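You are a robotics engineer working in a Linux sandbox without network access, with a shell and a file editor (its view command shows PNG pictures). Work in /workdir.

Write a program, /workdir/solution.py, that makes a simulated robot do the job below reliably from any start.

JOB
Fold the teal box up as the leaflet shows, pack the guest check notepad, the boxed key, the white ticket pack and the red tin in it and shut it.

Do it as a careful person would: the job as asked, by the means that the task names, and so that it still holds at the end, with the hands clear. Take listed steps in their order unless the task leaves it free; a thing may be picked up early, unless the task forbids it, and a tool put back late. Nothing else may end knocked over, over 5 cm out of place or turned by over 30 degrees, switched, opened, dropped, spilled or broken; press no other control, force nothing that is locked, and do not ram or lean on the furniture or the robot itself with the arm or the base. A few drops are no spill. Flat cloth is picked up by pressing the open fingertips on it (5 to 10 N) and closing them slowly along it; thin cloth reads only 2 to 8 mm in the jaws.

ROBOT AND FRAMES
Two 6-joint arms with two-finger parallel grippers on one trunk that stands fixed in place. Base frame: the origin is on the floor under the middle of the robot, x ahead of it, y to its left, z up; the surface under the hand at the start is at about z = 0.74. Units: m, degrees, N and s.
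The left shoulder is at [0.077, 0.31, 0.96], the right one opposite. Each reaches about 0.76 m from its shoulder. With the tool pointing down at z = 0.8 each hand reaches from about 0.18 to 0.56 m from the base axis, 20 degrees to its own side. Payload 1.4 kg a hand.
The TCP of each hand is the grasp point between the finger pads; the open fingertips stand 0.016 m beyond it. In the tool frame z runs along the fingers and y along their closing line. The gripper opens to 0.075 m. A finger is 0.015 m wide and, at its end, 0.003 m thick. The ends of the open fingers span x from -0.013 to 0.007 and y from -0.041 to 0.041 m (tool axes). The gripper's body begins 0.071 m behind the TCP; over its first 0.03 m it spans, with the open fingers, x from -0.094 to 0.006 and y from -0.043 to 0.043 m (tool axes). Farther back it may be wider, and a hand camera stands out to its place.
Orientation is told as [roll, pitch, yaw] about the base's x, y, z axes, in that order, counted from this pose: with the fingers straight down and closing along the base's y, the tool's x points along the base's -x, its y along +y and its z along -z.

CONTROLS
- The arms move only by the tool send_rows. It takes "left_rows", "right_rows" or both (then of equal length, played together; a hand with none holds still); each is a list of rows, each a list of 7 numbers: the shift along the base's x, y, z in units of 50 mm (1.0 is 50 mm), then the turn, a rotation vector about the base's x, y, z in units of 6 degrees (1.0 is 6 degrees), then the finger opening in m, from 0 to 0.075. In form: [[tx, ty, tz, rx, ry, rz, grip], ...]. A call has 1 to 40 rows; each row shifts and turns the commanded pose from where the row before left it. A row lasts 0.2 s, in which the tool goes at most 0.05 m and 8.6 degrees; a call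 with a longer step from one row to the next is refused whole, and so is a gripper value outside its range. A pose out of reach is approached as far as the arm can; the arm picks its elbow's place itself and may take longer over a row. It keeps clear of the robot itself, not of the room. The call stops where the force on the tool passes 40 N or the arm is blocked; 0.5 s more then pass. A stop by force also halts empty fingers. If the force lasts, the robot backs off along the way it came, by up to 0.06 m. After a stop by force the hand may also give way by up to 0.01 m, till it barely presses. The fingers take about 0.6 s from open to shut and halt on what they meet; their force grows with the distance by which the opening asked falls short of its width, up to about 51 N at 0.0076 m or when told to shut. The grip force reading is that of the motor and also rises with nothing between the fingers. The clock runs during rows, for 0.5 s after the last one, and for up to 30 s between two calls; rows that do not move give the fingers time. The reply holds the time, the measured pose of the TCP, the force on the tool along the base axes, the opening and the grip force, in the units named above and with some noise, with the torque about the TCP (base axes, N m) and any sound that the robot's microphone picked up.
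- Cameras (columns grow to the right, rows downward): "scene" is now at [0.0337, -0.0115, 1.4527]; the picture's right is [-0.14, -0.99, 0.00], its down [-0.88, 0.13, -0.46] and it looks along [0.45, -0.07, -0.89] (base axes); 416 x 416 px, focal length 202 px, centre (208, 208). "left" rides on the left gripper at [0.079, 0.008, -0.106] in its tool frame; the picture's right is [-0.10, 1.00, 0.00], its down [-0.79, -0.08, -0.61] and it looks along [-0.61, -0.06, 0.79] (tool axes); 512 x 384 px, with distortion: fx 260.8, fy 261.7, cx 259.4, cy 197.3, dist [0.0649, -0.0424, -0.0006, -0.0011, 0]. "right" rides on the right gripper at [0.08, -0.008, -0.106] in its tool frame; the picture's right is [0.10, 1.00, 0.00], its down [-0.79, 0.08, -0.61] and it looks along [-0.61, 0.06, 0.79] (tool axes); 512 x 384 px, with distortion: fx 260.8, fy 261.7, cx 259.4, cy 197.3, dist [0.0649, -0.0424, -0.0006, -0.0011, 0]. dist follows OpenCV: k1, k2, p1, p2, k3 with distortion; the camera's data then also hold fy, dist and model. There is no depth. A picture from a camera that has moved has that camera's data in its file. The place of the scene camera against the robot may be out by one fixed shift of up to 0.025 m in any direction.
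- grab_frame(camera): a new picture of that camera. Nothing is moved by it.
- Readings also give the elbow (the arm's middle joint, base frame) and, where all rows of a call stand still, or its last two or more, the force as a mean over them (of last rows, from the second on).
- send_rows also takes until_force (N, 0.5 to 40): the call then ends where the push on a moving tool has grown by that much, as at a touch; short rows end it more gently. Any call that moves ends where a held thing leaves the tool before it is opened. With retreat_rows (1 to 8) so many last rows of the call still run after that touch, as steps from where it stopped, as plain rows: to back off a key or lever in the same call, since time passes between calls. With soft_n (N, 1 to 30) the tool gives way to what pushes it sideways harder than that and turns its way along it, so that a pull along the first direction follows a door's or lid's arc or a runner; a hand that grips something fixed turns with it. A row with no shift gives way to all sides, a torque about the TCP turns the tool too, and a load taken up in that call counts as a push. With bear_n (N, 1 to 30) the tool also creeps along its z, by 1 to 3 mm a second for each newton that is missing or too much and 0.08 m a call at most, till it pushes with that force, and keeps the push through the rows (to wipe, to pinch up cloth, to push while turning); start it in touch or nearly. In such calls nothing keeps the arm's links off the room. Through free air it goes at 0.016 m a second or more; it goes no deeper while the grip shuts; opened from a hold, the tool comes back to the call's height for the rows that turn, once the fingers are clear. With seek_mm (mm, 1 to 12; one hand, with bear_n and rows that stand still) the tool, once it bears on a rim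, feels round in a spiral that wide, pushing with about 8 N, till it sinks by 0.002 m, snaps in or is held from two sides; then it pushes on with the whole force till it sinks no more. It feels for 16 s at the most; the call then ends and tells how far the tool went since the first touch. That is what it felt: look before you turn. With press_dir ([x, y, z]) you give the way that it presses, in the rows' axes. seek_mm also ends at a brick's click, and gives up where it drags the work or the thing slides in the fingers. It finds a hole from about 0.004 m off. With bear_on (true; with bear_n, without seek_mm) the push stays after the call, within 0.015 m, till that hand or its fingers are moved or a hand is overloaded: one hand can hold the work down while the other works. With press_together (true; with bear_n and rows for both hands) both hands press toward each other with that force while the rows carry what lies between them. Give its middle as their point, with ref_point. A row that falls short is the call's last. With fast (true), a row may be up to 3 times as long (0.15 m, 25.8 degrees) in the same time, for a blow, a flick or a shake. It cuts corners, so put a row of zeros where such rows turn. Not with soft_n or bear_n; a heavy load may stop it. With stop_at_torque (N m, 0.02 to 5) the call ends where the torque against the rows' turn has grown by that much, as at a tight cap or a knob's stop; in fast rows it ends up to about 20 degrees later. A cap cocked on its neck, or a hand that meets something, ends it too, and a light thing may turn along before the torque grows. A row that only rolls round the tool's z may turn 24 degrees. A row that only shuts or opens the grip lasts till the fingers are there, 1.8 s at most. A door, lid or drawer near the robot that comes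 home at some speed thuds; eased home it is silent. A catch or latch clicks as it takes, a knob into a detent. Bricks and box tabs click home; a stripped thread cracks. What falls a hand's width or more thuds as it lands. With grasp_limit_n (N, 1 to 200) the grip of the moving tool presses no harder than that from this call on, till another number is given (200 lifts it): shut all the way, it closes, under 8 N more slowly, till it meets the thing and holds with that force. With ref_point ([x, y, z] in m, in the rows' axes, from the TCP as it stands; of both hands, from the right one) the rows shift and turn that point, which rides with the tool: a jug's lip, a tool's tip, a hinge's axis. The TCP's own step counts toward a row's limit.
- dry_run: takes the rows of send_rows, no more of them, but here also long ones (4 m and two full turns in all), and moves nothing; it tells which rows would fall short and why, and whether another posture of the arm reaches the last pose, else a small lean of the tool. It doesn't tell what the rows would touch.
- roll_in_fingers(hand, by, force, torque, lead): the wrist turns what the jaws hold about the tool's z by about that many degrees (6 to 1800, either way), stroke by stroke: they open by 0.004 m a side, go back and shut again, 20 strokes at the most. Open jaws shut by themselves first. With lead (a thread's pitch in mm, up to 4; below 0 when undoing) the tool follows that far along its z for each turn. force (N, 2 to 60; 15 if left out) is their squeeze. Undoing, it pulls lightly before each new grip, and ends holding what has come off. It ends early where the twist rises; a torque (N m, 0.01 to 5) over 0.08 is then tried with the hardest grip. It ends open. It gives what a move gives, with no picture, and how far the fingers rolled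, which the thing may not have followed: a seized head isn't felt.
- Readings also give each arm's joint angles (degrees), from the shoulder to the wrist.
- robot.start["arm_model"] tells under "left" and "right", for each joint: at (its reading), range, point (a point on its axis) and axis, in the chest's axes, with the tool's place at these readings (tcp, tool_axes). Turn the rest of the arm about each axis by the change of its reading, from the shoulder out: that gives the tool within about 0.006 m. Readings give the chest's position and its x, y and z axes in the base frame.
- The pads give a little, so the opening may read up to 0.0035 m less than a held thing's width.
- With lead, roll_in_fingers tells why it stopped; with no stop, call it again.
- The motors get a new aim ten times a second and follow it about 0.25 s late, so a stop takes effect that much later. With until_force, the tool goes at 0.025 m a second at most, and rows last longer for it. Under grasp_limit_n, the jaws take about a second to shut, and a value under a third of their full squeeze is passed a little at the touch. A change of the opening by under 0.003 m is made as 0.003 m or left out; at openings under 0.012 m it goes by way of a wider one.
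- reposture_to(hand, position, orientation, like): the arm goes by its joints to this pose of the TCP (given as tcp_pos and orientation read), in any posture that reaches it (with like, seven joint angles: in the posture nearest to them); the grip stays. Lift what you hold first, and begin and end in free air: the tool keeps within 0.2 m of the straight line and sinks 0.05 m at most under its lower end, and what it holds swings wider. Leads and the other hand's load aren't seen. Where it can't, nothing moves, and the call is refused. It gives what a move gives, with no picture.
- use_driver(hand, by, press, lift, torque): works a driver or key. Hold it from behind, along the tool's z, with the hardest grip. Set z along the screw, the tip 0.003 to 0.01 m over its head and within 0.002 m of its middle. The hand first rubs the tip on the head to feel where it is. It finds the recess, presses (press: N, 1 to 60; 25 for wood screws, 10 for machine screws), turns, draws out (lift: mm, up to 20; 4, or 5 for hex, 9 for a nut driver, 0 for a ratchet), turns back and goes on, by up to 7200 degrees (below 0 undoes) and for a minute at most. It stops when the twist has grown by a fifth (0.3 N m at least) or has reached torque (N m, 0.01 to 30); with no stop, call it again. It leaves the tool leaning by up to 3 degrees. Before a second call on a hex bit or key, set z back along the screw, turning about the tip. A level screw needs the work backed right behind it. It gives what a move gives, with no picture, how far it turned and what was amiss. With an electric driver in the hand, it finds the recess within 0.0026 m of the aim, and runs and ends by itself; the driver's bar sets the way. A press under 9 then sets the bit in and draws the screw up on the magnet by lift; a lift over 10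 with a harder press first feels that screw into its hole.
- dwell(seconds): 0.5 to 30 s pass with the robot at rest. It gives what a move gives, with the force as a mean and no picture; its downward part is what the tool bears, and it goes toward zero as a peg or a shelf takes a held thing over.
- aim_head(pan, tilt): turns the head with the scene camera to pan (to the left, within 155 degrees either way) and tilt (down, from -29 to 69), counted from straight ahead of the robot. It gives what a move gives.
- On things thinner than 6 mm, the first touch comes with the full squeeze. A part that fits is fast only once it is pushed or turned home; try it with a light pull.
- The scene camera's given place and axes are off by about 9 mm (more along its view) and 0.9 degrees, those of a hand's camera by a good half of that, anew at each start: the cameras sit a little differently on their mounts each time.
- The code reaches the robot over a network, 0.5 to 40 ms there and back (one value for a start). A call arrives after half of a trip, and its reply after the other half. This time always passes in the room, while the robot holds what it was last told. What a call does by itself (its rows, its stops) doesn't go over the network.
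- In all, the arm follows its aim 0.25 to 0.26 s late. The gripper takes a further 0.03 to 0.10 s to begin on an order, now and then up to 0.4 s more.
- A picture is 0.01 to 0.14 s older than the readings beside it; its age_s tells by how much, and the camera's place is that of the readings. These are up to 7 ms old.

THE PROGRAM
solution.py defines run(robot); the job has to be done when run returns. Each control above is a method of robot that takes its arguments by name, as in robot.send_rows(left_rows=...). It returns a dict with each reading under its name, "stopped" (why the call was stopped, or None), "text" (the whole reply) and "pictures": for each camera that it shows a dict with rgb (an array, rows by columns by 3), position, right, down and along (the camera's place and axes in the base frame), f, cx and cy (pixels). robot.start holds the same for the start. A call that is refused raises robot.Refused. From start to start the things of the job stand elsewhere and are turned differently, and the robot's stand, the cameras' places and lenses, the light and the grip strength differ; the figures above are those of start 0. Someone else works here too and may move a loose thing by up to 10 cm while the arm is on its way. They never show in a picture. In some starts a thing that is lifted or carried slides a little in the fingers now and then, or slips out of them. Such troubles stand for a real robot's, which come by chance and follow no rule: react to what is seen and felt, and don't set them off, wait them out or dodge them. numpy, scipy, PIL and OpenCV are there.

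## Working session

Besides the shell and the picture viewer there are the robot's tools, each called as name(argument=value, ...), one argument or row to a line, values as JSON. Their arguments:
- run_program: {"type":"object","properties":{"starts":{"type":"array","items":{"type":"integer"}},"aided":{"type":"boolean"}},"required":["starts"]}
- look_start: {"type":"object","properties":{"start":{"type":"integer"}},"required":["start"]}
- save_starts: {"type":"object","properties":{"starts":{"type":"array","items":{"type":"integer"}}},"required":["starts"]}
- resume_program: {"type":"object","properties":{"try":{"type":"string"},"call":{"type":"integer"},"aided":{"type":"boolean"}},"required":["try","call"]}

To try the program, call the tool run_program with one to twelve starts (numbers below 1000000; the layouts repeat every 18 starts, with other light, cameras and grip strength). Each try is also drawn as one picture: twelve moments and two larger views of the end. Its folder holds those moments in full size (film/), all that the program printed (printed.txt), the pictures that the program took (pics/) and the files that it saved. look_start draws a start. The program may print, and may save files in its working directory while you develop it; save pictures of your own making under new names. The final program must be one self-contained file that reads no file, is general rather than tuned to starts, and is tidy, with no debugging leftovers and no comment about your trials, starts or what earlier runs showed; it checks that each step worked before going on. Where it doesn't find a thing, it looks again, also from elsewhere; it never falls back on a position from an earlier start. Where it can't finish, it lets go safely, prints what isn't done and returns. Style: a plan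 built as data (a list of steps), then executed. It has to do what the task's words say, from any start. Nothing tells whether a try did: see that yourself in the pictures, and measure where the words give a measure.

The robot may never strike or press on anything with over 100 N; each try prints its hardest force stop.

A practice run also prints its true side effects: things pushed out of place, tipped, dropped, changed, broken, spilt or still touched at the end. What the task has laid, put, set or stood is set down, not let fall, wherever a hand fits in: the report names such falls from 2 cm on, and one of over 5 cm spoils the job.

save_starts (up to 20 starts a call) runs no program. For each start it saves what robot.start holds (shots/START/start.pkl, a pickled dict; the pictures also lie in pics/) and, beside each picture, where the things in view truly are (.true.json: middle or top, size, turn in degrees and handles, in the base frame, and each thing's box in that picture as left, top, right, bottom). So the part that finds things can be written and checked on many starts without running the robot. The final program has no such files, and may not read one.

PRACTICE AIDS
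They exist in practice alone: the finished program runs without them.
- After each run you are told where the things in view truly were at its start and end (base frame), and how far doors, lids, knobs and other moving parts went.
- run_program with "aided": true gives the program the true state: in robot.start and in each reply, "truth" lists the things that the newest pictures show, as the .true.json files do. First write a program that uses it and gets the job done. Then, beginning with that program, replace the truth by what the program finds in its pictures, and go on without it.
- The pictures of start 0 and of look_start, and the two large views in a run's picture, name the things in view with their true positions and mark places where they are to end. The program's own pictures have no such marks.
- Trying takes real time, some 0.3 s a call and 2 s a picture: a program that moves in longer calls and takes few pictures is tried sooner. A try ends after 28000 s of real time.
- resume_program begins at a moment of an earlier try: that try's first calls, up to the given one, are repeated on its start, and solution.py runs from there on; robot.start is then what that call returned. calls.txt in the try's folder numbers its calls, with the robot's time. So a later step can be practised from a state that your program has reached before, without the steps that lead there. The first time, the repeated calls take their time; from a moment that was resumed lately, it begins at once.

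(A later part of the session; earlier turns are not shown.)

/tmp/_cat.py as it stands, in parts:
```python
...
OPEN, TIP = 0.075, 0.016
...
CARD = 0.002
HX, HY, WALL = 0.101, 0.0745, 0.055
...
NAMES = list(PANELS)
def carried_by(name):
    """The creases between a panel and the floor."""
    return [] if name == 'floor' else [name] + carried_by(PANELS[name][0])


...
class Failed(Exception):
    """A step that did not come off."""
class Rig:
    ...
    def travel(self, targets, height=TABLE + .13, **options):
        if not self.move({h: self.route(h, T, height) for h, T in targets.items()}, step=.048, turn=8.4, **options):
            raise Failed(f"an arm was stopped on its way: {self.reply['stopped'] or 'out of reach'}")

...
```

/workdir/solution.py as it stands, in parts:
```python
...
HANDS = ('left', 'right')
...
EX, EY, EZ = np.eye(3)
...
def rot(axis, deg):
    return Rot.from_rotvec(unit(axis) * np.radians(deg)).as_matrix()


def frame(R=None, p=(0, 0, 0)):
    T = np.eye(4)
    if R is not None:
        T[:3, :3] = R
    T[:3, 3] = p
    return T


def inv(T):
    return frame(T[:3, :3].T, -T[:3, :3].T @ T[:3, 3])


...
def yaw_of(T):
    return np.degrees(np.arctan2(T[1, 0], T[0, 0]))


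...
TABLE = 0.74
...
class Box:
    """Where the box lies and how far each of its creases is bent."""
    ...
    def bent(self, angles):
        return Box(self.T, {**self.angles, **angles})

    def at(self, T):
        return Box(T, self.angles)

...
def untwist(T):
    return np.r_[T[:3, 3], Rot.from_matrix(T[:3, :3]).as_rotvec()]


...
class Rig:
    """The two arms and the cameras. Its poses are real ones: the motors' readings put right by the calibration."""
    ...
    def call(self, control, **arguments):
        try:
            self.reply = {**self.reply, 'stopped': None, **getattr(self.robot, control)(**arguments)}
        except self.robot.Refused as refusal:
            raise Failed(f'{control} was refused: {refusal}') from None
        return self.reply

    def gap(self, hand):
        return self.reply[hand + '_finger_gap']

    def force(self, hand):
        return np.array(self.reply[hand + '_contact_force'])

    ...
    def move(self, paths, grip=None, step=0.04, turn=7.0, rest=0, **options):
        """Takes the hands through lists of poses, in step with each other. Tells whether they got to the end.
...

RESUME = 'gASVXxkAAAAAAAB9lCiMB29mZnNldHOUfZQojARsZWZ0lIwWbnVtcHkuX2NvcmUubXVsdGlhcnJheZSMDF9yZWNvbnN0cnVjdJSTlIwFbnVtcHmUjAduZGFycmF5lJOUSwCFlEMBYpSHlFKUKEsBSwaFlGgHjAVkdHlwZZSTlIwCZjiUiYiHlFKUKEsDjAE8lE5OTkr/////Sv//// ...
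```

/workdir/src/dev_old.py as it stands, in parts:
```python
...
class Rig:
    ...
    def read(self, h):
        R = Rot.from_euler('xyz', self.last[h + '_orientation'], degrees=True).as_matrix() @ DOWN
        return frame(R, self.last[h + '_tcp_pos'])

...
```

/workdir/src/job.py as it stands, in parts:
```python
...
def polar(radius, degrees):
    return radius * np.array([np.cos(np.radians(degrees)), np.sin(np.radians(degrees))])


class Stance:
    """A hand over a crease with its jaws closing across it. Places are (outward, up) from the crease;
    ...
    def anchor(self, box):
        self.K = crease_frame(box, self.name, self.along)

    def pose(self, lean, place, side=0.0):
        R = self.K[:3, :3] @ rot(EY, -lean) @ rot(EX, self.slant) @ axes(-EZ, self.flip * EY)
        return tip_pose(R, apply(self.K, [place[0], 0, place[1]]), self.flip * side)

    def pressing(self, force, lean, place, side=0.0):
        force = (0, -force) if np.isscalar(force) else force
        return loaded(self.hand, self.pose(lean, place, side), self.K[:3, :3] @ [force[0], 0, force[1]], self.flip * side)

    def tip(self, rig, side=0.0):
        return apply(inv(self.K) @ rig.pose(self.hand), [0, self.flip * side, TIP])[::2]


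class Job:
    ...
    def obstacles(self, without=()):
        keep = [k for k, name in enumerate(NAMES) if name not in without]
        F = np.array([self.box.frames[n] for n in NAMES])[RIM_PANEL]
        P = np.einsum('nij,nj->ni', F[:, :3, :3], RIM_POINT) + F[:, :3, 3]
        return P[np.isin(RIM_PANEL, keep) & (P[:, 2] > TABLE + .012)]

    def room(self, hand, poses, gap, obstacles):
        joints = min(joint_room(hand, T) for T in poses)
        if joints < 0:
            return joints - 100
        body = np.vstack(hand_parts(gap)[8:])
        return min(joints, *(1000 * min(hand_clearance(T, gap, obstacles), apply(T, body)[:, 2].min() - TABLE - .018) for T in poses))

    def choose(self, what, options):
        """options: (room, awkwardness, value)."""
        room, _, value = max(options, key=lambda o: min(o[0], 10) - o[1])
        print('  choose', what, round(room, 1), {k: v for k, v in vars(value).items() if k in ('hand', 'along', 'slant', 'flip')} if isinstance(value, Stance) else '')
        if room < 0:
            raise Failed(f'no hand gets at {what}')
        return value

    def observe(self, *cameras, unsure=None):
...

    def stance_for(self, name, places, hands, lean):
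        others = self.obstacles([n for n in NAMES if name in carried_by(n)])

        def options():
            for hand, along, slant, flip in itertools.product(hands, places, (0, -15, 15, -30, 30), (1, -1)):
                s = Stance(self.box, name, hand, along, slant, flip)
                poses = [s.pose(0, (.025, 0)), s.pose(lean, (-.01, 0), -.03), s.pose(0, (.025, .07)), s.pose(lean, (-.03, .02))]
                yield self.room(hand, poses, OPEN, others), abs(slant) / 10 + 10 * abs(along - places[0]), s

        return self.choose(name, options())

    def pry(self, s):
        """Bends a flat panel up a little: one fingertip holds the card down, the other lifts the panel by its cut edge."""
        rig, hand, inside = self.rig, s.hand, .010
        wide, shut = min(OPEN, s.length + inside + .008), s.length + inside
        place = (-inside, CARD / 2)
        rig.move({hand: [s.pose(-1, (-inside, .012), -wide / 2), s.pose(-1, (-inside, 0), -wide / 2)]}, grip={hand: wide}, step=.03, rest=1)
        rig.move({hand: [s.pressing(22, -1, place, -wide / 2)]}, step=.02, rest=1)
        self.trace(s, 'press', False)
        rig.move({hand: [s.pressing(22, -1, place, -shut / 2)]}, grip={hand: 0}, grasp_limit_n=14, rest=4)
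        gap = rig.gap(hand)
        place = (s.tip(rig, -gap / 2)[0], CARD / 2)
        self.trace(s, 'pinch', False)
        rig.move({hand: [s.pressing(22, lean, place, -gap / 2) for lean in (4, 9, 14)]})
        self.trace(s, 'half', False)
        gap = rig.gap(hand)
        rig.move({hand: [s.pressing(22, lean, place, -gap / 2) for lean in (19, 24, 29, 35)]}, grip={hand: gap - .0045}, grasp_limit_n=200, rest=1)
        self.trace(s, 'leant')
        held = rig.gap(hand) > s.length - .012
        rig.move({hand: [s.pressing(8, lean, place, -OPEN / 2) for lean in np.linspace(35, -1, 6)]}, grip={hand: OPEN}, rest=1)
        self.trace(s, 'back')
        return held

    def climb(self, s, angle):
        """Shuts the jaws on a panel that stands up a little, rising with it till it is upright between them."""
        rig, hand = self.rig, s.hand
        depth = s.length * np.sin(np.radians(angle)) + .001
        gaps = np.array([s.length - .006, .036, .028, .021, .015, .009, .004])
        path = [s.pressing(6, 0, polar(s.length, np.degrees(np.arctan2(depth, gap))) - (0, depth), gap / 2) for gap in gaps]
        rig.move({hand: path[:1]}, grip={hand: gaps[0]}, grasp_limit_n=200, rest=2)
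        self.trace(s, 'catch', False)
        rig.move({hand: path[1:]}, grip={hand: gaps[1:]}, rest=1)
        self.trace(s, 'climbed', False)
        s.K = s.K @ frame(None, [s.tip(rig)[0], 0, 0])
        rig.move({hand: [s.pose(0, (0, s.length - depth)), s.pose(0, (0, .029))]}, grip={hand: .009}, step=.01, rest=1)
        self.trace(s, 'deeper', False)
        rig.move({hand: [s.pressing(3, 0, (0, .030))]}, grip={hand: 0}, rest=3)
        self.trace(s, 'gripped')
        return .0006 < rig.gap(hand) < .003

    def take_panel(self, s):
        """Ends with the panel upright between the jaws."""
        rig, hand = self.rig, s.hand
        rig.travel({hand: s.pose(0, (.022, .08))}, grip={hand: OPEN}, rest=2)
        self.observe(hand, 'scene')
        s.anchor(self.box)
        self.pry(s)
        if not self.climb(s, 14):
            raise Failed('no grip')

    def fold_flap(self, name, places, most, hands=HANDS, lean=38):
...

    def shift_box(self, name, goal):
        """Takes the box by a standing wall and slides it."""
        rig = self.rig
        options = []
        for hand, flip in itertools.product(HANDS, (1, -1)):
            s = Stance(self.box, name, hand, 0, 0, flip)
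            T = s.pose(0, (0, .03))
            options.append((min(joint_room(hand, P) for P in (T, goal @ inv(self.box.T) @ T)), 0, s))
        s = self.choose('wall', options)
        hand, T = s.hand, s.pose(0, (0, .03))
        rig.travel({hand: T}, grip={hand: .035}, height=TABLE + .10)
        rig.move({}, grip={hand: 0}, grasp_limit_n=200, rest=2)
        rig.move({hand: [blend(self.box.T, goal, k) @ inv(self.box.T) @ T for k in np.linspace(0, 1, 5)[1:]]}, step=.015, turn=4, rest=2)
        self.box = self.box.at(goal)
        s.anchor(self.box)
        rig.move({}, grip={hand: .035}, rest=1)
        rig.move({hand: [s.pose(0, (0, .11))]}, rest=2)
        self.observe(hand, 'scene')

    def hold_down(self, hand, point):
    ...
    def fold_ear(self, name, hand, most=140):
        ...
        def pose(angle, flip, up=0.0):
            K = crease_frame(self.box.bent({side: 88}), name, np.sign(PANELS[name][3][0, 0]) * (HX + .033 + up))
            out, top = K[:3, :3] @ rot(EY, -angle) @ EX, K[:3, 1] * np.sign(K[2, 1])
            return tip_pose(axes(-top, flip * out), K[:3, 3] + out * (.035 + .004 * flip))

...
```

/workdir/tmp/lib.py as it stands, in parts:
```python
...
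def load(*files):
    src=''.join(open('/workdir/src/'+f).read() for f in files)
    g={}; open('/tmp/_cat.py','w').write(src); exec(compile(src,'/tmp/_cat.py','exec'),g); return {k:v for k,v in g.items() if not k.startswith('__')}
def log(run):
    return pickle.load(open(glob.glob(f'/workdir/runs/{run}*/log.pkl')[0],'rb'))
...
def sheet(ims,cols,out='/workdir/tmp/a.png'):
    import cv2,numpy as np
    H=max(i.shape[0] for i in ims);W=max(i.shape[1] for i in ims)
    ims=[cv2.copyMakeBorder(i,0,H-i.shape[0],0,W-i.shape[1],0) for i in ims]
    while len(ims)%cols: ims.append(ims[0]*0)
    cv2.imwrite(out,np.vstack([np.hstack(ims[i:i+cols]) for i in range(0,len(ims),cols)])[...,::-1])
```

```bash
cd /workdir && cat > src/dev.py <<'P'


import pickle, time, traceback, sys, copy
LOG = []
TRUE = {}
JOB = [None]
GRIP = {}
np.set_printoptions(precision=3, suppress=True, linewidth=200)
TN = {'front': 'front wall', 'top': 'wall top', 'inner': 'inner wall', 'back': 'back wall', 'lid': 'lid', 'flap': 'lid flap'}
for _n, _w in (('-', 'left'), ('+', 'right')):
    TN.update({'side' + _n: _w + ' side', 'wing' + _n: _w + ' lid wing', 'front ear' + _n: _w + ' front ear', 'back ear' + _n: _w + ' back ear'})
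_call = Rig.call


def pack(v):
    if isinstance(v, Box):
        return ('BOX', v.T, v.angles)
    return copy.deepcopy(v)


def snapshot(rig):
    job = JOB[0]
    if LOG:
        LOG[-1]['after'] = dict(offsets=dict(rig.offsets), mounts=dict(rig.mounts), aim=copy.deepcopy(rig.aim), grip={**rig.grip, **GRIP}, true=dict(TRUE),
                                job={k: pack(v) for k, v in vars(job).items() if k != 'rig'} if job else {})


def _logged(self, control, **kw):
    snapshot(self)
    r = _call(self, control, **kw)
    for h in HANDS:
        if h + '_rows' in kw and control == 'send_rows':
            GRIP[h] = kw[h + '_rows'][-1][6]
    if control == 'grab_frame':
        for t in r.get('truth') or []:
            TRUE[t['name']] = t
    rec = {k: v for k, v in r.items() if k not in ('pictures', 'truth')}
    if control == 'grab_frame':
        rec['pictures'] = {kw['camera']: r['pictures'][kw['camera']]}
        rec['truth'] = r.get('truth')
        rec['true'] = dict(TRUE)
    f = sys._getframe(1)
    stack = []
    while f and len(stack) < 6:
        stack.append(f.f_code.co_name)
        f = f.f_back
    rec.update(control=control, args=kw, aim={h: self.aim[h].copy() for h in HANDS}, offsets=dict(self.offsets), mounts=dict(self.mounts), stack=stack)
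    LOG.append(rec)
    if control == 'send_rows' and (r['stopped'] or 'out of reach' in r['text']) and 'until_force' not in kw:
        print('  !', len(LOG), stack[1:4], (r['stopped'] or '')[:90], [l[:150] for l in r['text'].split('\n') if 'reach' in l or 'meet' in l])
    for l in r['text'].split('\n'):
        if control != 'grab_frame' and any(w in l.lower() for w in ('click', 'thud', 'sound', 'heard', 'crack')):
            print('  sound', len(LOG), l[:150])
    return r


Rig.call = _logged


def true_box():
    b = TRUE['teal box']
    return Box(frame(rot(EZ, b['yaw']), [*b['centre'][:2], TABLE]), {n: TRUE.get('teal box ' + t, {}).get('now', 0.0) for n, t in TN.items()})


def run(robot):
    rig = Rig(robot)
    try:
        main(rig)
    except Exception:
        print(traceback.format_exc(limit=-2))
    finally:
        snapshot(rig)
        pickle.dump(LOG, open('log.pkl', 'wb'))


_observe = Job.observe


def _obs(self, *a, **kw):
    before = self.box
    share = _observe(self, *a, **kw)
    t = true_box()
    if not hasattr(self, 'shift'):
        self.shift = self.box.T @ inv(t.T)
    e = untwist(inv(self.shift @ t.T) @ self.box.T) * [1000, 1000, 1000, 57.3, 57.3, 57.3]
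    print(f'  see #{len(LOG)}', self.box.T[:2, 3], round(yaw_of(self.box.T), 1), 'share', round(share, 2), 'err', e[[0, 1, 2, 5]].round().astype(int),
          ' '.join(f'{n}:{a:.0f}/{t.angles[n]:.0f}' for n, a in self.box.angles.items() if abs(a - t.angles[n]) > 3 or abs(before.angles[n] - t.angles[n]) > 2 or n in (kw.get('unsure') or ())))
    LOG[-1].update(guess=(before.T, before.angles), seen=(self.box.T, self.box.angles), observe=(a, kw), shift=self.shift)
    if USE_TRUE_ANGLES:
        if abs(e[:2]).max() > 6:
            self.box = self.box.at(self.shift @ t.T)
        self.box = self.box.bent(t.angles)
    return share


def _trace(self, s, tag, look=True):
    rig, hand = self.rig, s.hand
    g = rig.gap(hand)
    tips = np.r_[s.tip(rig, -g / 2), s.tip(rig, g / 2)] * 1000
    F = s.K[:3, :3].T @ rig.force(hand)
    z = s.K[:3, :3].T @ rig.pose(hand)[:3, 2]
    if TRACE and look:
        rig.call('grab_frame', camera=hand)
    t = true_box()
    print(f'   #{len(LOG)}', s.name, tag, tips.round().astype(int), 'lean', round(np.degrees(np.arctan2(z[0], -z[2]))), 'gap', round(g * 1000, 1), rig.reply[hand + '_grip_force'], 'F', F.round().astype(int),
          *([' '.join(f'{n}:{a:.0f}' for n, a in t.angles.items() if abs(a - self.box.angles[n]) > 2), TRUE['teal box']['centre'][:2]] if TRACE and look else []))


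USE_TRUE_ANGLES = True
TRACE = True
Job.observe = _obs
Job.trace = _trace


def begin(rig):
    job = JOB[0] = Job(rig)
    if RESUME:
        import base64
        r = pickle.loads(base64.b64decode(RESUME))
        rig.offsets, rig.mounts, rig.aim, rig.grip = r['offsets'], r['mounts'], r['aim'], r['grip']
        TRUE.update(r['true'])
        vars(job).update({k: Box(*v[1:]) if isinstance(v, tuple) and len(v) == 3 and isinstance(v[0], str) else v for k, v in r['job'].items()})
        LOG.extend({'control': 'none', 'text': ''} for _ in range(r['n']))
    return job
P
cat > build.sh <<'E'
#!/bin/bash
# build.sh EXPERIMENT [RUN CALL]
cd /workdir/src; cat $(cat ORDER) dev.py $1 > ../solution.py
python3 - "$2" "$3" >> ../solution.py <<'P'
import sys,pickle,glob,base64
if sys.argv[1]:
    n=int(sys.argv[2]);r=pickle.load(open(glob.glob(f'/workdir/runs/{sys.argv[1]}*/log.pkl')[0],'rb'))[n-1]
    if 'after' in r: a=r['after']
    else:
        s=dict(r['state']);a=dict(offsets=r['offsets'],mounts=r['mounts'],aim=r['aim'],grip=s.pop('grip'),true=s.pop('true'),job=dict(s,box=('BOX',*s['box'])))
    print('\n\nRESUME =',repr(base64.b64encode(pickle.dumps(dict(a,n=n))).decode()))
else: print('\n\nRESUME = None')
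P
python3 -m py_compile ../solution.py
E
python3 - <<'P'
s=open('/workdir/src/job.py').read()
old=s[s.index("        self.trace(s, 'climbed', False)"):s.index("        return .0006")]
new='''        self.trace(s, 'climbed', False)
        for k in range(3):
            rig.move({}, grip={hand: 0})
            self.trace(s, 'shut', False)
        rig.move({}, grip={hand: 0}, grasp_limit_n=45)
        self.trace(s, 'shut 45', False)
        rig.move({}, grip={hand: 0}, grasp_limit_n=200)
        self.trace(s, 'shut 200')
'''
s=s.replace(old,new)
s=s.replace("""        self.pry(s)
        if not self.climb(s, 14):""","""        self.pry(s)
        if not self.climb(s, 13):""")
s=s.replace("grip={hand: gap - .0045}","grip={hand: gap - .006}")
open('/workdir/src/job.py','w').write(s)
P
cat > src/e9.py <<'P'


def main(rig):
    job = begin(rig)
    job.fold_flap('side+', (0, -.03, .03), 147)
    job.hold_down('left', (-.03, .26))
    for ear in ('front ear+', 'back ear+', 'back ear-', 'front ear-'):
        job.fold_ear(ear, 'right')
P
./build.sh e9.py 019 66
```

```text
(no output)
```

resume_program(
  try="019_start0",
  call=66,
  aided=true,
)

```text
start 0: the program ran to its end; ended at 279 s after 72 calls; force stops 0; side effects: order box lid is still touched; picture: runs/020_start0/film.png
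truly, at the start (base frame, m): teal box middle [0.442, -0.293, 0.741], turned -3.0 degrees; guest check notepad middle [0.525, 0.176, 0.748], turned 109.0 degrees; teal box inside top [0.442, -0.292, 0.742], turned -3.0 degrees; boxed key middle [0.41, 0.143, 0.748], turned -101.0 degrees; white ticket pack middle [0.635, 0.149, 0.748], turned 20.0 degrees; red tin middle [0.408, 0.257, 0.748], turned 173.0 degrees; teal box left back ear middle [0.318, -0.186, 0.741], turned to 0.0 degrees (shut 90.0, open 0.0); teal box left lid wing middle [0.332, -0.084, 0.741], turned to 0.0 degrees (shut 90.0, open 0.0); teal box left side middle [0.313, -0.288, 0.741], turned to 0.0 degrees (shut 90.0, open 0.0); teal box back wall middle [0.446, -0.191, 0.741], turned to -0.0 degrees (shut 90.0, open 0.0); teal box lid middle [0.451, -0.093, 0.741], turned to 0.0 degrees (shut 90.0, open 0.0); teal box left front ear middle [0.309, -0.389, 0.741], turned to -0.0 degrees (shut 90.0, open 0.0); teal box lid flap middle [0.455, 0.001, 0.741], turned to -0.0 degrees (shut 90.0, open 0.0); teal box front wall middle [0.437, -0.396, 0.741], turned to -0.0 degrees (shut 90.0, open 0.0); teal box right back ear middle [0.575, -0.198, 0.741], turned to 0.0 degrees (shut 90.0, open 0.0); teal box right lid wing middle [0.57, -0.095, 0.741], turned to 0.0 degrees (shut 90.0, open 0.0)
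truly, at the end (base frame, m): teal box middle [0.391, -0.289, 0.741], turned -2.0 degrees; guest check notepad middle [0.525, 0.176, 0.748], turned 109.0 degrees; teal box inside top [0.391, -0.288, 0.742], turned -2.0 degrees; boxed key middle [0.41, 0.143, 0.748], turned -101.0 degrees; white ticket pack middle [0.635, 0.149, 0.748], turned 20.0 degrees; red tin middle [0.408, 0.257, 0.748], turned 173.0 degrees; teal box lid flap middle [0.402, 0.006, 0.741], turned to 0.4 degrees (shut 90.0, open 0.0); teal box lid middle [0.398, -0.089, 0.741], turned to 0.9 degrees (shut 90.0, open 0.0); teal box left front ear middle [0.314, -0.363, 0.771], turned to 81.6 degrees (shut 90.0, open 0.0); teal box left lid wing middle [0.28, -0.081, 0.741], turned to 0.4 degrees (shut 90.0, open 0.0); teal box left side middle [0.288, -0.286, 0.769], turned to 85.2 degrees (shut 90.0, open 0.0); teal box front wall middle [0.387, -0.391, 0.741], turned to 0.8 degrees (shut 90.0, open 0.0); teal box wall top middle [0.386, -0.421, 0.741], turned to 0.0 degrees (shut 90.0, open 0.0); teal box inner wall middle [0.385, -0.451, 0.742], turned to -0.0 degrees (shut 90.0, open 0.0); teal box right lid wing middle [0.517, -0.089, 0.741], turned to 0.7 degrees (shut 90.0, open 0.0); teal box back wall middle [0.395, -0.187, 0.741], turned to -1.3 degrees (shut 90.0, open 0.0)
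truly, parts that move: teal box left back ear turns from 90 (shut) to 0 (open) degrees: 0 at the start, -7 to 139.9 on the way, 82.7 at the end; teal box left lid wing turns from 90 (shut) to 0 (open) degrees: 0 at the start, 0 to 0.4 on the way, 0.4 at the end; teal box left side turns from 90 (shut) to 0 (open) degrees: 0 at the start, 0 to 144 on the way, 85.2 at the end; teal box back wall turns from 90 (shut) to 0 (open) degrees: -0 at the start, -1.3 to 0.3 on the way, -1.3 at the end; teal box lid turns from 90 (shut) to 0 (open) degrees: 0 at the start, -0.3 to 2.3 on the way, 0.9 at the end; teal box left front ear turns from 90 (shut) to 0 (open) degrees: -0 at the start, -6.8 to 138.4 on the way, 81.6 at the end; teal box lid flap turns from 90 (shut) to 0 (open) degrees: -0 at the start, -0 to 0.4 on the way, 0.4 at the end; teal box front wall turns from 90 (shut) to 0 (open) degrees: -0 at the start, -0 to 1 on the way, 0.8 at the end
, 'slant': 0, 'flip': 1}
  see #69 [ 0.411 -0.293] -1.0 share 0.8 err [ 0  1  0 -1] 
   #71 side+ press [-12   0  63  -2] lean -1 gap 75.0 0.0 F [ 1  1 21]
   #72 side+ pinch [-12  -1  56  -2] lean -1 gap 68.2 9.4 F [ 1  1 21]
   #73 side+ half [-15  -1  51  14] lean 13 gap 67.0 10.8 F [ 0  1 21]
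   #75 side+ leant [-19  -3  32  30] lean 33 gap 60.5 0.0 F [-2 -1 22] side+:10 [0.405, -0.291]
   #77 side+ back [-10   1  65   0] lean 0 gap 75.0 0.1 F [-2  0  7] side+:10 [0.405, -0.291]
   #78 side+ catch [-1  2 49  1] lean -1 gap 49.9 5.1 F [ 0 -1  6]
   #79 side+ climbed [11 38 18 38] lean 0 gap 6.8 18.1 F [ 3 -1  5]
   #80 side+ shut [11 38 18 38] lean 0 gap 6.8 18.4 F [3 0 5]
   #81 side+ shut [11 38 18 38] lean 0 gap 6.8 18.0 F [ 2 -1  5]
   #82 side+ shut [11 38 18 38] lean 0 gap 6.8 18.5 F [3 0 6]
   #83 side+ shut 45 [-1 44  0 44] lean -3 gap 1.9 49.4 F [-2  0 13]
   #85 side+ shut 200 [-5 44 -4 44] lean -4 gap 1.2 46.2 F [ 1  0 10] side+:84 [0.397, -0.289]
   #88 side+ held r=0.044 [-43  20 -39  23] lean 37 gap 5.9 2.8 F [2 1 4] side+:144 front ear+:-7 back ear+:-7 [0.398, -0.289]
  ! 89 ['fold_flap', 'main', 'run'] stopped in row 4 (right hand): the held thing left the tool; the commanded pose is now the []
  see #92 [ 0.395 -0.291] -2.5 share 0.79 err [ 2  1 -1  0] side+:83/85
  choose hold 23.9 
  choose front ear+ 22.4 
  see #96 [ 0.394 -0.293] -2.9 share 0.52 err [ 2 -1 -1 -1] 
  ear gap 0.0012
   #101 side+ ear held [-25  35 -24  35] lean -2 gap 1.2 50.8 F [0 1 1] side+:87 front ear+:140 [0.39, -0.289]
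  see #105 [ 0.395 -0.291] -3.0 share 0.73 err [ 3  1  2 -1] front ear+:83/82
  choose back ear+ 16.0 
  see #107 [ 0.396 -0.29 ] -2.8 share 0.71 err [ 3  2  1 -1] 
  ear gap 0.0012
   #112 side+ ear held [-23  34 -24  34] lean -2 gap 1.2 50.7 F [-1  0 -1] side+:88 back ear+:139 [0.39, -0.289]
  see #116 [ 0.394 -0.289] -2.7 share 0.73 err [ 1  3  2 -1] back ear+:82/82
  choose back ear- 23.5 
  see #118 [ 0.391 -0.293] -2.6 share 0.77 err [-2 -1  2  0] 
  ear gap 0.0012
   #123 side- ear held [-20  34 -21  35] lean -2 gap 1.2 51.5 F [ 0 -2  1] side-:88 back ear-:140 [0.39, -0.289]
  see #127 [ 0.393 -0.292] -2.6 share 0.74 err [0 0 1 0] back ear-:82/83
  choose front ear- 18.5 
  see #129 [ 0.396 -0.293] -2.7 share 0.75 err [ 3 -2  1 -1] 
  ear gap 0.0012
   #134 side- ear held [-21  35 -20  35] lean -2 gap 1.2 50.6 F [ 0 -1  1] side-:88 front ear-:138 [0.391, -0.289]
  see #138 [ 0.395 -0.292] -2.6 share 0.79 err [ 2  0  0 -1] front ear-:83/82
```

```bash
cd /workdir && python3 - <<'P'
s=open('/workdir/src/job.py').read()
old=s[s.index("    def stance_for("):s.index("    def shift_box(")]
new='''    def stance_for(self, name, places, hands, lean):
        others = self.obstacles([n for n in NAMES if name in carried_by(n)])

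        def options():
            for hand, along, slant, flip in itertools.product(hands, places, (0, -15, 15, -30, 30), (1, -1)):
                s = Stance(self.box, name, hand, along, slant, flip)
                poses = [s.pose(0, (.025, 0)), s.pose(30, (-.01, 0), -OPEN / 2), s.pose(0, (.025, .07))]
                tight = min(self.room(hand, poses, OPEN, others), self.room(hand, [s.pose(lean, polar(.035, 90 + lean))], .01, others))
                yield tight, abs(slant) / 5 + 10 * abs(along - places[0]), s

        return self.choose(name, options())

    def pry(self, s):
        """Bends a flat panel up a little: one fingertip holds the card down, the other lifts the panel by its cut edge."""
        rig, hand, inside = self.rig, s.hand, .010
        wide, shut = min(OPEN, s.length + inside + .010), s.length + inside
        place = (-inside, CARD / 2)
        rig.move({hand: [s.pose(-1, (-inside, .010), -wide / 2), s.pose(-1, (-inside, 0), -wide / 2)]}, grip={hand: wide}, step=.03, rest=1)
        rig.move({hand: [s.pressing(22, -1, place, -wide / 2)]}, step=.02)
        rig.move({hand: [s.pressing(22, -1, place, -shut / 2)]}, grip={hand: 0}, grasp_limit_n=14, rest=4)
        gap = rig.gap(hand)
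        place = (s.tip(rig, -gap / 2)[0], CARD / 2)
        self.trace(s, 'pinch', False)
        rig.move({hand: [s.pressing(22, lean, place, -gap / 2) for lean in (4, 9, 15)]})
        rig.move({hand: [s.pressing(22, lean, place, -gap / 2) for lean in (20, 25, 30)]}, grasp_limit_n=13)
        self.trace(s, 'leant')
        rig.move({hand: [s.pressing(force, lean, place, -OPEN / 2) for force, lean in ((10, 24), (5, 18), (2, 12), (0, 6), (0, 0))]}, grip={hand: OPEN})

    def climb(self, s, angle):
        """Shuts the jaws on a panel that stands up a little, rising with it till it is upright between them."""
        rig, hand = self.rig, s.hand
        depth = s.length * np.sin(np.radians(angle)) + .001
        gaps = np.array([s.length - .008, .036, .028, .021, .015, .009, 0])
        path = [s.pressing(6, 0, polar(s.length, np.degrees(np.arctan2(depth, gap))) - (0, depth), gap / 2) for gap in gaps]
        rig.move({hand: [s.pressing(5, -1, (-.010, CARD / 2), -OPEN / 2)]}, rest=1)
        self.trace(s, 'back')
        rig.move({hand: path[:1]}, grip={hand: gaps[0]}, grasp_limit_n=200, rest=2)
        rig.move({hand: path[1:]}, grip={hand: gaps[1:]}, rest=1)
        self.trace(s, 'climbed', False)
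        for limit in (45, 200):
            rig.move({}, grip={hand: 0}, grasp_limit_n=limit)
        self.trace(s, 'shut')
        return .0006 < rig.gap(hand) < .004

    def take_panel(self, s):
        """Ends with the panel upright between the jaws."""
        rig, hand = self.rig, s.hand
        rig.travel({hand: s.pose(0, (.022, .08))}, grip={hand: OPEN}, rest=2)
        self.observe(hand, 'scene')
        s.anchor(self.box)
        self.pry(s)
        self.pry(s)
        if not self.climb(s, 19):
            raise Failed('no grip')

    def fold_flap(self, name, places, most, hands=HANDS, lean=38):
        rig = self.rig
        s = self.stance_for(name, places, hands, lean)
        hand = s.hand
        self.take_panel(s)
        x, radius = s.tip(rig)
        s.K = s.K @ frame(None, [x, 0, 0])

        def bending(angle, force):
            beyond = np.radians(max(angle - 90 - lean, 0))
            gap = (s.length - radius) * np.sin(beyond) + CARD if beyond else 0
            return s.pressing(force, min(angle - 90, lean), polar(radius, angle), gap / 2), gap

        path, gaps = zip(*(bending(a, 7) for a in np.r_[np.linspace(90, 90 + lean, 7)[1:], most]))
        rig.move({hand: path}, grip={hand: gaps}, rest=2)
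        rig.call('dwell', seconds=8)
        self.trace(s, f'held r={radius:.3f}')
        rig.move({hand: [s.pose(a - 90, polar(radius + .002, a)) for a in np.linspace(90 + lean, 90, 7)] + [s.pose(0, (0, .11))]}, grip={hand: .03}, rest=2)
        self.box = self.box.bent({name: .635 * most - 6.3})
        self.observe(hand, 'scene', unsure={name: 8})

    def roll_front(self, hands):
        rig = self.rig
        s = self.stance_for('top', (0, -.015, .015, -.028, .028), hands, 0)
        hand = s.hand
        self.take_panel(s)
        radius = s.tip(rig)[1]
        s.name = 'front'
        s.anchor(self.box)

        def on_inner(front, whole):
            return polar(WALL, front) + polar(.0044, (front + whole) / 2) + polar(radius - .0044, whole)

        way = [(0, 97), (8, 104), (18, 111), (30, 118), (42, 124), (54, 129), (66, 133), (78, 135), (91, 135)]
        rig.move({hand: [s.pressing(polar(-3, f) + polar(f / 70, f + 90), w - 90, on_inner(f, w)) for f, w in way]}, rest=2)
        rig.call('dwell', seconds=6)
        self.trace(s, f'raised r={radius:.3f}')
        gap = s.length - radius + .008
        for whole in (150, 180, 200, 220, 240, 255, 270):
            push = polar(.11 / radius, whole + 90) + (-1.5 * (whole < 230), 0)
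            wide = gap if whole < 250 else .008
            rig.move({hand: [s.pressing(push, 45 if whole < 230 else 38, on_inner(91, whole) + polar(.002, whole - 90), wide / 2)]}, grip={hand: wide}, step=.01, rest=1)
            self.trace(s, f'rolled {whole}')
        for force in (6, 10, 14):
            rig.move({hand: [s.pressing((force, 0), 38, on_inner(90, 270) + (-.004, 0), .004)]}, step=.01, rest=1)
            self.trace(s, f'pushed {force}')
        rig.move({hand: [s.pose(38, (-.03, .02)), s.pose(20, (-.04, .11))]}, rest=1)
        self.box = self.box.bent({'front': 90, 'top': 90, 'inner': 90})
        self.observe(hand, 'scene')

'''
s=s.replace(old,new)
open('/workdir/src/job.py','w').write(s)
P
cat > src/e9.py <<'P'


def main(rig):
    job = begin(rig)
    job.roll_front(['right'])
P
./build.sh e9.py 020 138
```

```text
(no output)
```

resume_program(
  try="020_start0",
  call=138,
  aided=true,
)

```text
start 0: the program ran to its end; ended at 328 s after 50 calls; force stops 0; side effects: order box inner is still touched; order box lid is still touched; picture: runs/021_start0/film.png
truly, at the start (base frame, m): teal box middle [0.442, -0.293, 0.741], turned -3.0 degrees; guest check notepad middle [0.525, 0.176, 0.748], turned 109.0 degrees; teal box inside top [0.442, -0.292, 0.742], turned -3.0 degrees; boxed key middle [0.41, 0.143, 0.748], turned -101.0 degrees; white ticket pack middle [0.635, 0.149, 0.748], turned 20.0 degrees; red tin middle [0.408, 0.257, 0.748], turned 173.0 degrees; teal box left back ear middle [0.318, -0.186, 0.741], turned to 0.0 degrees (shut 90.0, open 0.0); teal box left lid wing middle [0.332, -0.084, 0.741], turned to 0.0 degrees (shut 90.0, open 0.0); teal box left side middle [0.313, -0.288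, 0.741], turned to 0.0 degrees (shut 90.0, open 0.0); teal box back wall middle [0.446, -0.191, 0.741], turned to -0.0 degrees (shut 90.0, open 0.0); teal box lid middle [0.451, -0.093, 0.741], turned to 0.0 degrees (shut 90.0, open 0.0); teal box left front ear middle [0.309, -0.389, 0.741], turned to -0.0 degrees (shut 90.0, open 0.0); teal box lid flap middle [0.455, 0.001, 0.741], turned to -0.0 degrees (shut 90.0, open 0.0); teal box front wall middle [0.437, -0.396, 0.741], turned to -0.0 degrees (shut 90.0, open 0.0); teal box right back ear middle [0.575, -0.198, 0.741], turned to 0.0 degrees (shut 90.0, open 0.0); teal box right lid wing middle [0.57, -0.095, 0.741], turned to 0.0 degrees (shut 90.0, open 0.0)
truly, at the end (base frame, m): teal box middle [0.393, -0.242, 0.753], turned -3.0 degrees; guest check notepad middle [0.525, 0.176, 0.748], turned 109.0 degrees; teal box inside top [0.393, -0.241, 0.754], turned -3.0 degrees; boxed key middle [0.41, 0.151, 0.748], turned -100.0 degrees; white ticket pack middle [0.635, 0.149, 0.748], turned 20.0 degrees; red tin middle [0.408, 0.257, 0.748], turned 173.0 degrees; teal box inner wall middle [0.388, -0.325, 0.84], turned to 54.0 degrees (shut 90.0, open 0.0); teal box lid middle [0.404, -0.042, 0.741], turned to 2.9 degrees (shut 90.0, open 0.0); teal box wall top middle [0.387, -0.338, 0.815], turned to 1.1 degrees (shut 90.0, open 0.0); teal box front wall middle [0.388, -0.327, 0.787], turned to 60.3 degrees (shut 90.0, open 0.0); teal box lid flap middle [0.41, 0.052, 0.741], turned to 0.2 degrees (shut 90.0, open 0.0); teal box left front ear middle [0.313, -0.309, 0.792], turned to 84.2 degrees (shut 90.0, open 0.0); teal box left lid wing middle [0.286, -0.032, 0.741], turned to 0.4 degrees (shut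 90.0, open 0.0); teal box back wall middle [0.399, -0.141, 0.742], turned to 4.1 degrees (shut 90.0, open 0.0); teal box left side middle [0.289, -0.233, 0.78], turned to 82.7 degrees (shut 90.0, open 0.0); teal box left back ear middle [0.322, -0.158, 0.774], turned to 81.7 degrees (shut 90.0, open 0.0)
truly, parts that move: teal box left back ear turns from 90 (shut) to 0 (open) degrees: 0 at the start, -0.3 to 139.9 on the way, 81.7 at the end; teal box left lid wing turns from 90 (shut) to 0 (open) degrees: 0 at the start, 0 to 0.4 on the way, 0.4 at the end; teal box left side turns from 90 (shut) to 0 (open) degrees: 0 at the start, 0 to 88.3 on the way, 82.7 at the end; teal box back wall turns from 90 (shut) to 0 (open) degrees: -0 at the start, -3.4 to 4.1 on the way, 4.1 at the end; teal box lid turns from 90 (shut) to 0 (open) degrees: 0 at the start, -0.3 to 2.9 on the way, 2.9 at the end; teal box left front ear turns from 90 (shut) to 0 (open) degrees: -0 at the start, -0.5 to 138.4 on the way, 84.2 at the end; teal box lid flap turns from 90 (shut) to 0 (open) degrees: -0 at the start, -0 to 0.5 on the way, 0.2 at the end; teal box front wall turns from 90 (shut) to 0 (open) degrees: -0 at the start, -0.2 to 90.6 on the way, 60.3 at the end
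95 -0.291] -2.3 share 0.75 err [1 0 1 0] side+:89/86
   #144 top pinch [-9 -1 58 -3] lean -1 gap 67.3 14.5 F [ 0 -1 20]
   #147 top leant [-2  0 46 27] lean 30 gap 55.8 5.2 F [ 3  0 17] top:13 inner:23 front ear+:69 [0.391, -0.289]
   #151 top pinch [-9 -2 58 -3] lean -1 gap 67.0 15.0 F [ 0 -1 19]
   #154 top leant [-4  0 45 28] lean 30 gap 56.7 5.2 F [ 1  3 19] top:12 inner:30 front ear+:66 [0.391, -0.289]
   #157 top back [-8  0 67  0] lean 0 gap 75.0 0.0 F [-1  0  4] inner:9 front ear+:66 [0.391, -0.289]
   #159 top climbed [ 2 44  3 44] lean 0 gap 0.9 50.8 F [0 2 9]
   #162 top shut [ 2 44  3 44] lean 0 gap 0.9 51.4 F [1 2 9] top:6 inner:84 front ear+:67 [0.391, -0.289]
   #165 front raised r=0.044 [-27  88 -26  89] lean 46 gap 0.9 50.6 F [2 0 3] front:81 top:4 inner:52 side-:82 front ear-:88 front ear+:87 [0.391, -0.289]
   #167 front rolled 150 [-60  60 -44  75] lean 43 gap 22.0 0.3 F [ 1 -1  2] front:88 top:6 inner:69 side-:82 front ear-:89 front ear+:97 [0.391, -0.289]
   #169 front rolled 180 [-63  53 -48  69] lean 45 gap 22.3 1.7 F [ 0 -3  8] front:91 top:6 inner:72 side-:82 front ear-:91 front ear+:102 [0.391, -0.289]
   #171 front rolled 200 [-60  50 -45  66] lean 46 gap 22.3 1.8 F [-3  0  8] front:89 top:6 inner:76 side-:82 front ear-:90 front ear+:101 [0.391, -0.289]
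   #173 front rolled 220 [-49  49 -35  66] lean 49 gap 22.6 3.0 F [-4 -2 12] front:81 top:6 inner:82 side-:82 front ear-:88 front ear+:90 [0.391, -0.289]
   #175 front rolled 240 [-29  46 -13  62] lean 45 gap 22.6 2.7 F [-5 -1 13] front:77 top:8 inner:85 side-:82 front ear-:87 front ear+:87 [0.391, -0.289]
  ! 176 ['roll_front', 'main', 'run'] stopped in row 3 (right hand): the held thing left the tool; the commanded pose is now the []
   #177 front rolled 255 [15 57 20 63] lean 50 gap 7.1 0.2 F [0 0 2] front:45 top:8 inner:89 side-:82 side+:82 front ear+:80 [0.392, -0.289]
   #179 front rolled 270 [17 39 22 45] lean 47 gap 7.7 4.9 F [4 1 9] front:32 top:11 inner:107 front ear+:80 [0.391, -0.289]
   #181 front pushed 6 [19 38 24 44] lean 47 gap 7.4 2.7 F [3 0 7] front:29 top:11 inner:109 front ear+:80 [0.391, -0.288]
   #183 front pushed 10 [23 34 28 39] lean 48 gap 7.1 2.5 F [0 3 1] front:24 top:11 inner:117 [0.391, -0.288]
   #185 front pushed 14 [29 34 34 39] lean 49 gap 7.1 0.7 F [1 0 2] front:19 top:9 inner:114 [0.388, -0.288]
  see #188 [ 0.398 -0.245] -2.8 share 0.46 err [ 3 -1  1  0] front:90/60 top:90/1 inner:90/54 back:-1/4 side-:81/83 front ear-:81/84 front ear+:82/85
```

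```bash
cd /workdir && cat > tmp/show.py <<'P'
import sys; sys.path.insert(0,'tmp')
from lib import *
import cv2,numpy as np
L=log(sys.argv[1]); sc=float(sys.argv[2]); ims=[]
for a in sys.argv[3:]:
    r=L[int(a)-1]; im=np.ascontiguousarray(list(r['pictures'].values())[0]['rgb'])
    im=cv2.resize(im,None,fx=sc,fy=sc,interpolation=cv2.INTER_AREA if sc<1 else cv2.INTER_CUBIC); cv2.putText(im,a,(3,14),0,.5,(255,0,255),2); ims.append(im)
sheet(ims,min(len(ims),max(1,int(1560//(512*sc)))))
P
python3 tmp/show.py 021 1 147 162 165 169 173 179; python3 - <<'P'
import sys; sys.path.insert(0,'/workdir/tmp')
from lib import *
L=log('021')
for i in (162,165,169,173,179,185):
    print(i,[(t['name'][9:],t.get('now'),t.get('pivot')) for t in L[i-1]['truth'] if any(w in t['name'] for w in ('top','inner','front wall','side'))])
P
tail -c 1500 runs/021_start0/printed.txt | head -0; ls runs/021_start0
```

```text
162 [('inside', None, None), ('inner wall', 84.1, [0.386, -0.423, 0.741]), ('wall top', 6.2, [0.387, -0.418, 0.741]), ('front wall', 0.0, [0.389, -0.363, 0.741]), ('left side', 85.1, [0.29, -0.285, 0.741])]
165 [('inside', None, None), ('inner wall', 52.2, [0.388, -0.373, 0.8]), ('wall top', 4.3, [0.388, -0.372, 0.795]), ('front wall', 80.6, [0.389, -0.363, 0.741]), ('left side', 82.1, [0.29, -0.285, 0.741])]
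169 [('inside', None, None), ('inner wall', 72.2, [0.389, -0.362, 0.801]), ('wall top', 5.8, [0.389, -0.363, 0.796]), ('front wall', 90.6, [0.389, -0.363, 0.741]), ('left side', 82.0, [0.29, -0.285, 0.741])]
173 [('inside', None, None), ('inner wall', 82.2, [0.388, -0.372, 0.8]), ('wall top', 6.0, [0.388, -0.372, 0.795]), ('front wall', 81.3, [0.389, -0.363, 0.741]), ('left side', 82.0, [0.29, -0.285, 0.741])]
179 [('inside', None, None), ('inner wall', 107.4, [0.387, -0.413, 0.774]), ('front wall', 32.5, [0.389, -0.363, 0.741]), ('wall top', 11.1, [0.387, -0.41, 0.77]), ('left side', 85.2, [0.291, -0.285, 0.741]), ('right side', 85.6, [0.492, -0.292, 0.741])]
185 [('inside', None, None), ('inner wall', 113.9, [0.382, -0.419, 0.761]), ('front wall', 19.1, [0.385, -0.363, 0.741]), ('wall top', 8.6, [0.382, -0.415, 0.759]), ('left side', 85.2, [0.287, -0.283, 0.741]), ('right side', 85.5, [0.489, -0.293, 0.741])]
calls.txt
film
film.png
log.pkl
pics
printed.txt
solution.py
```

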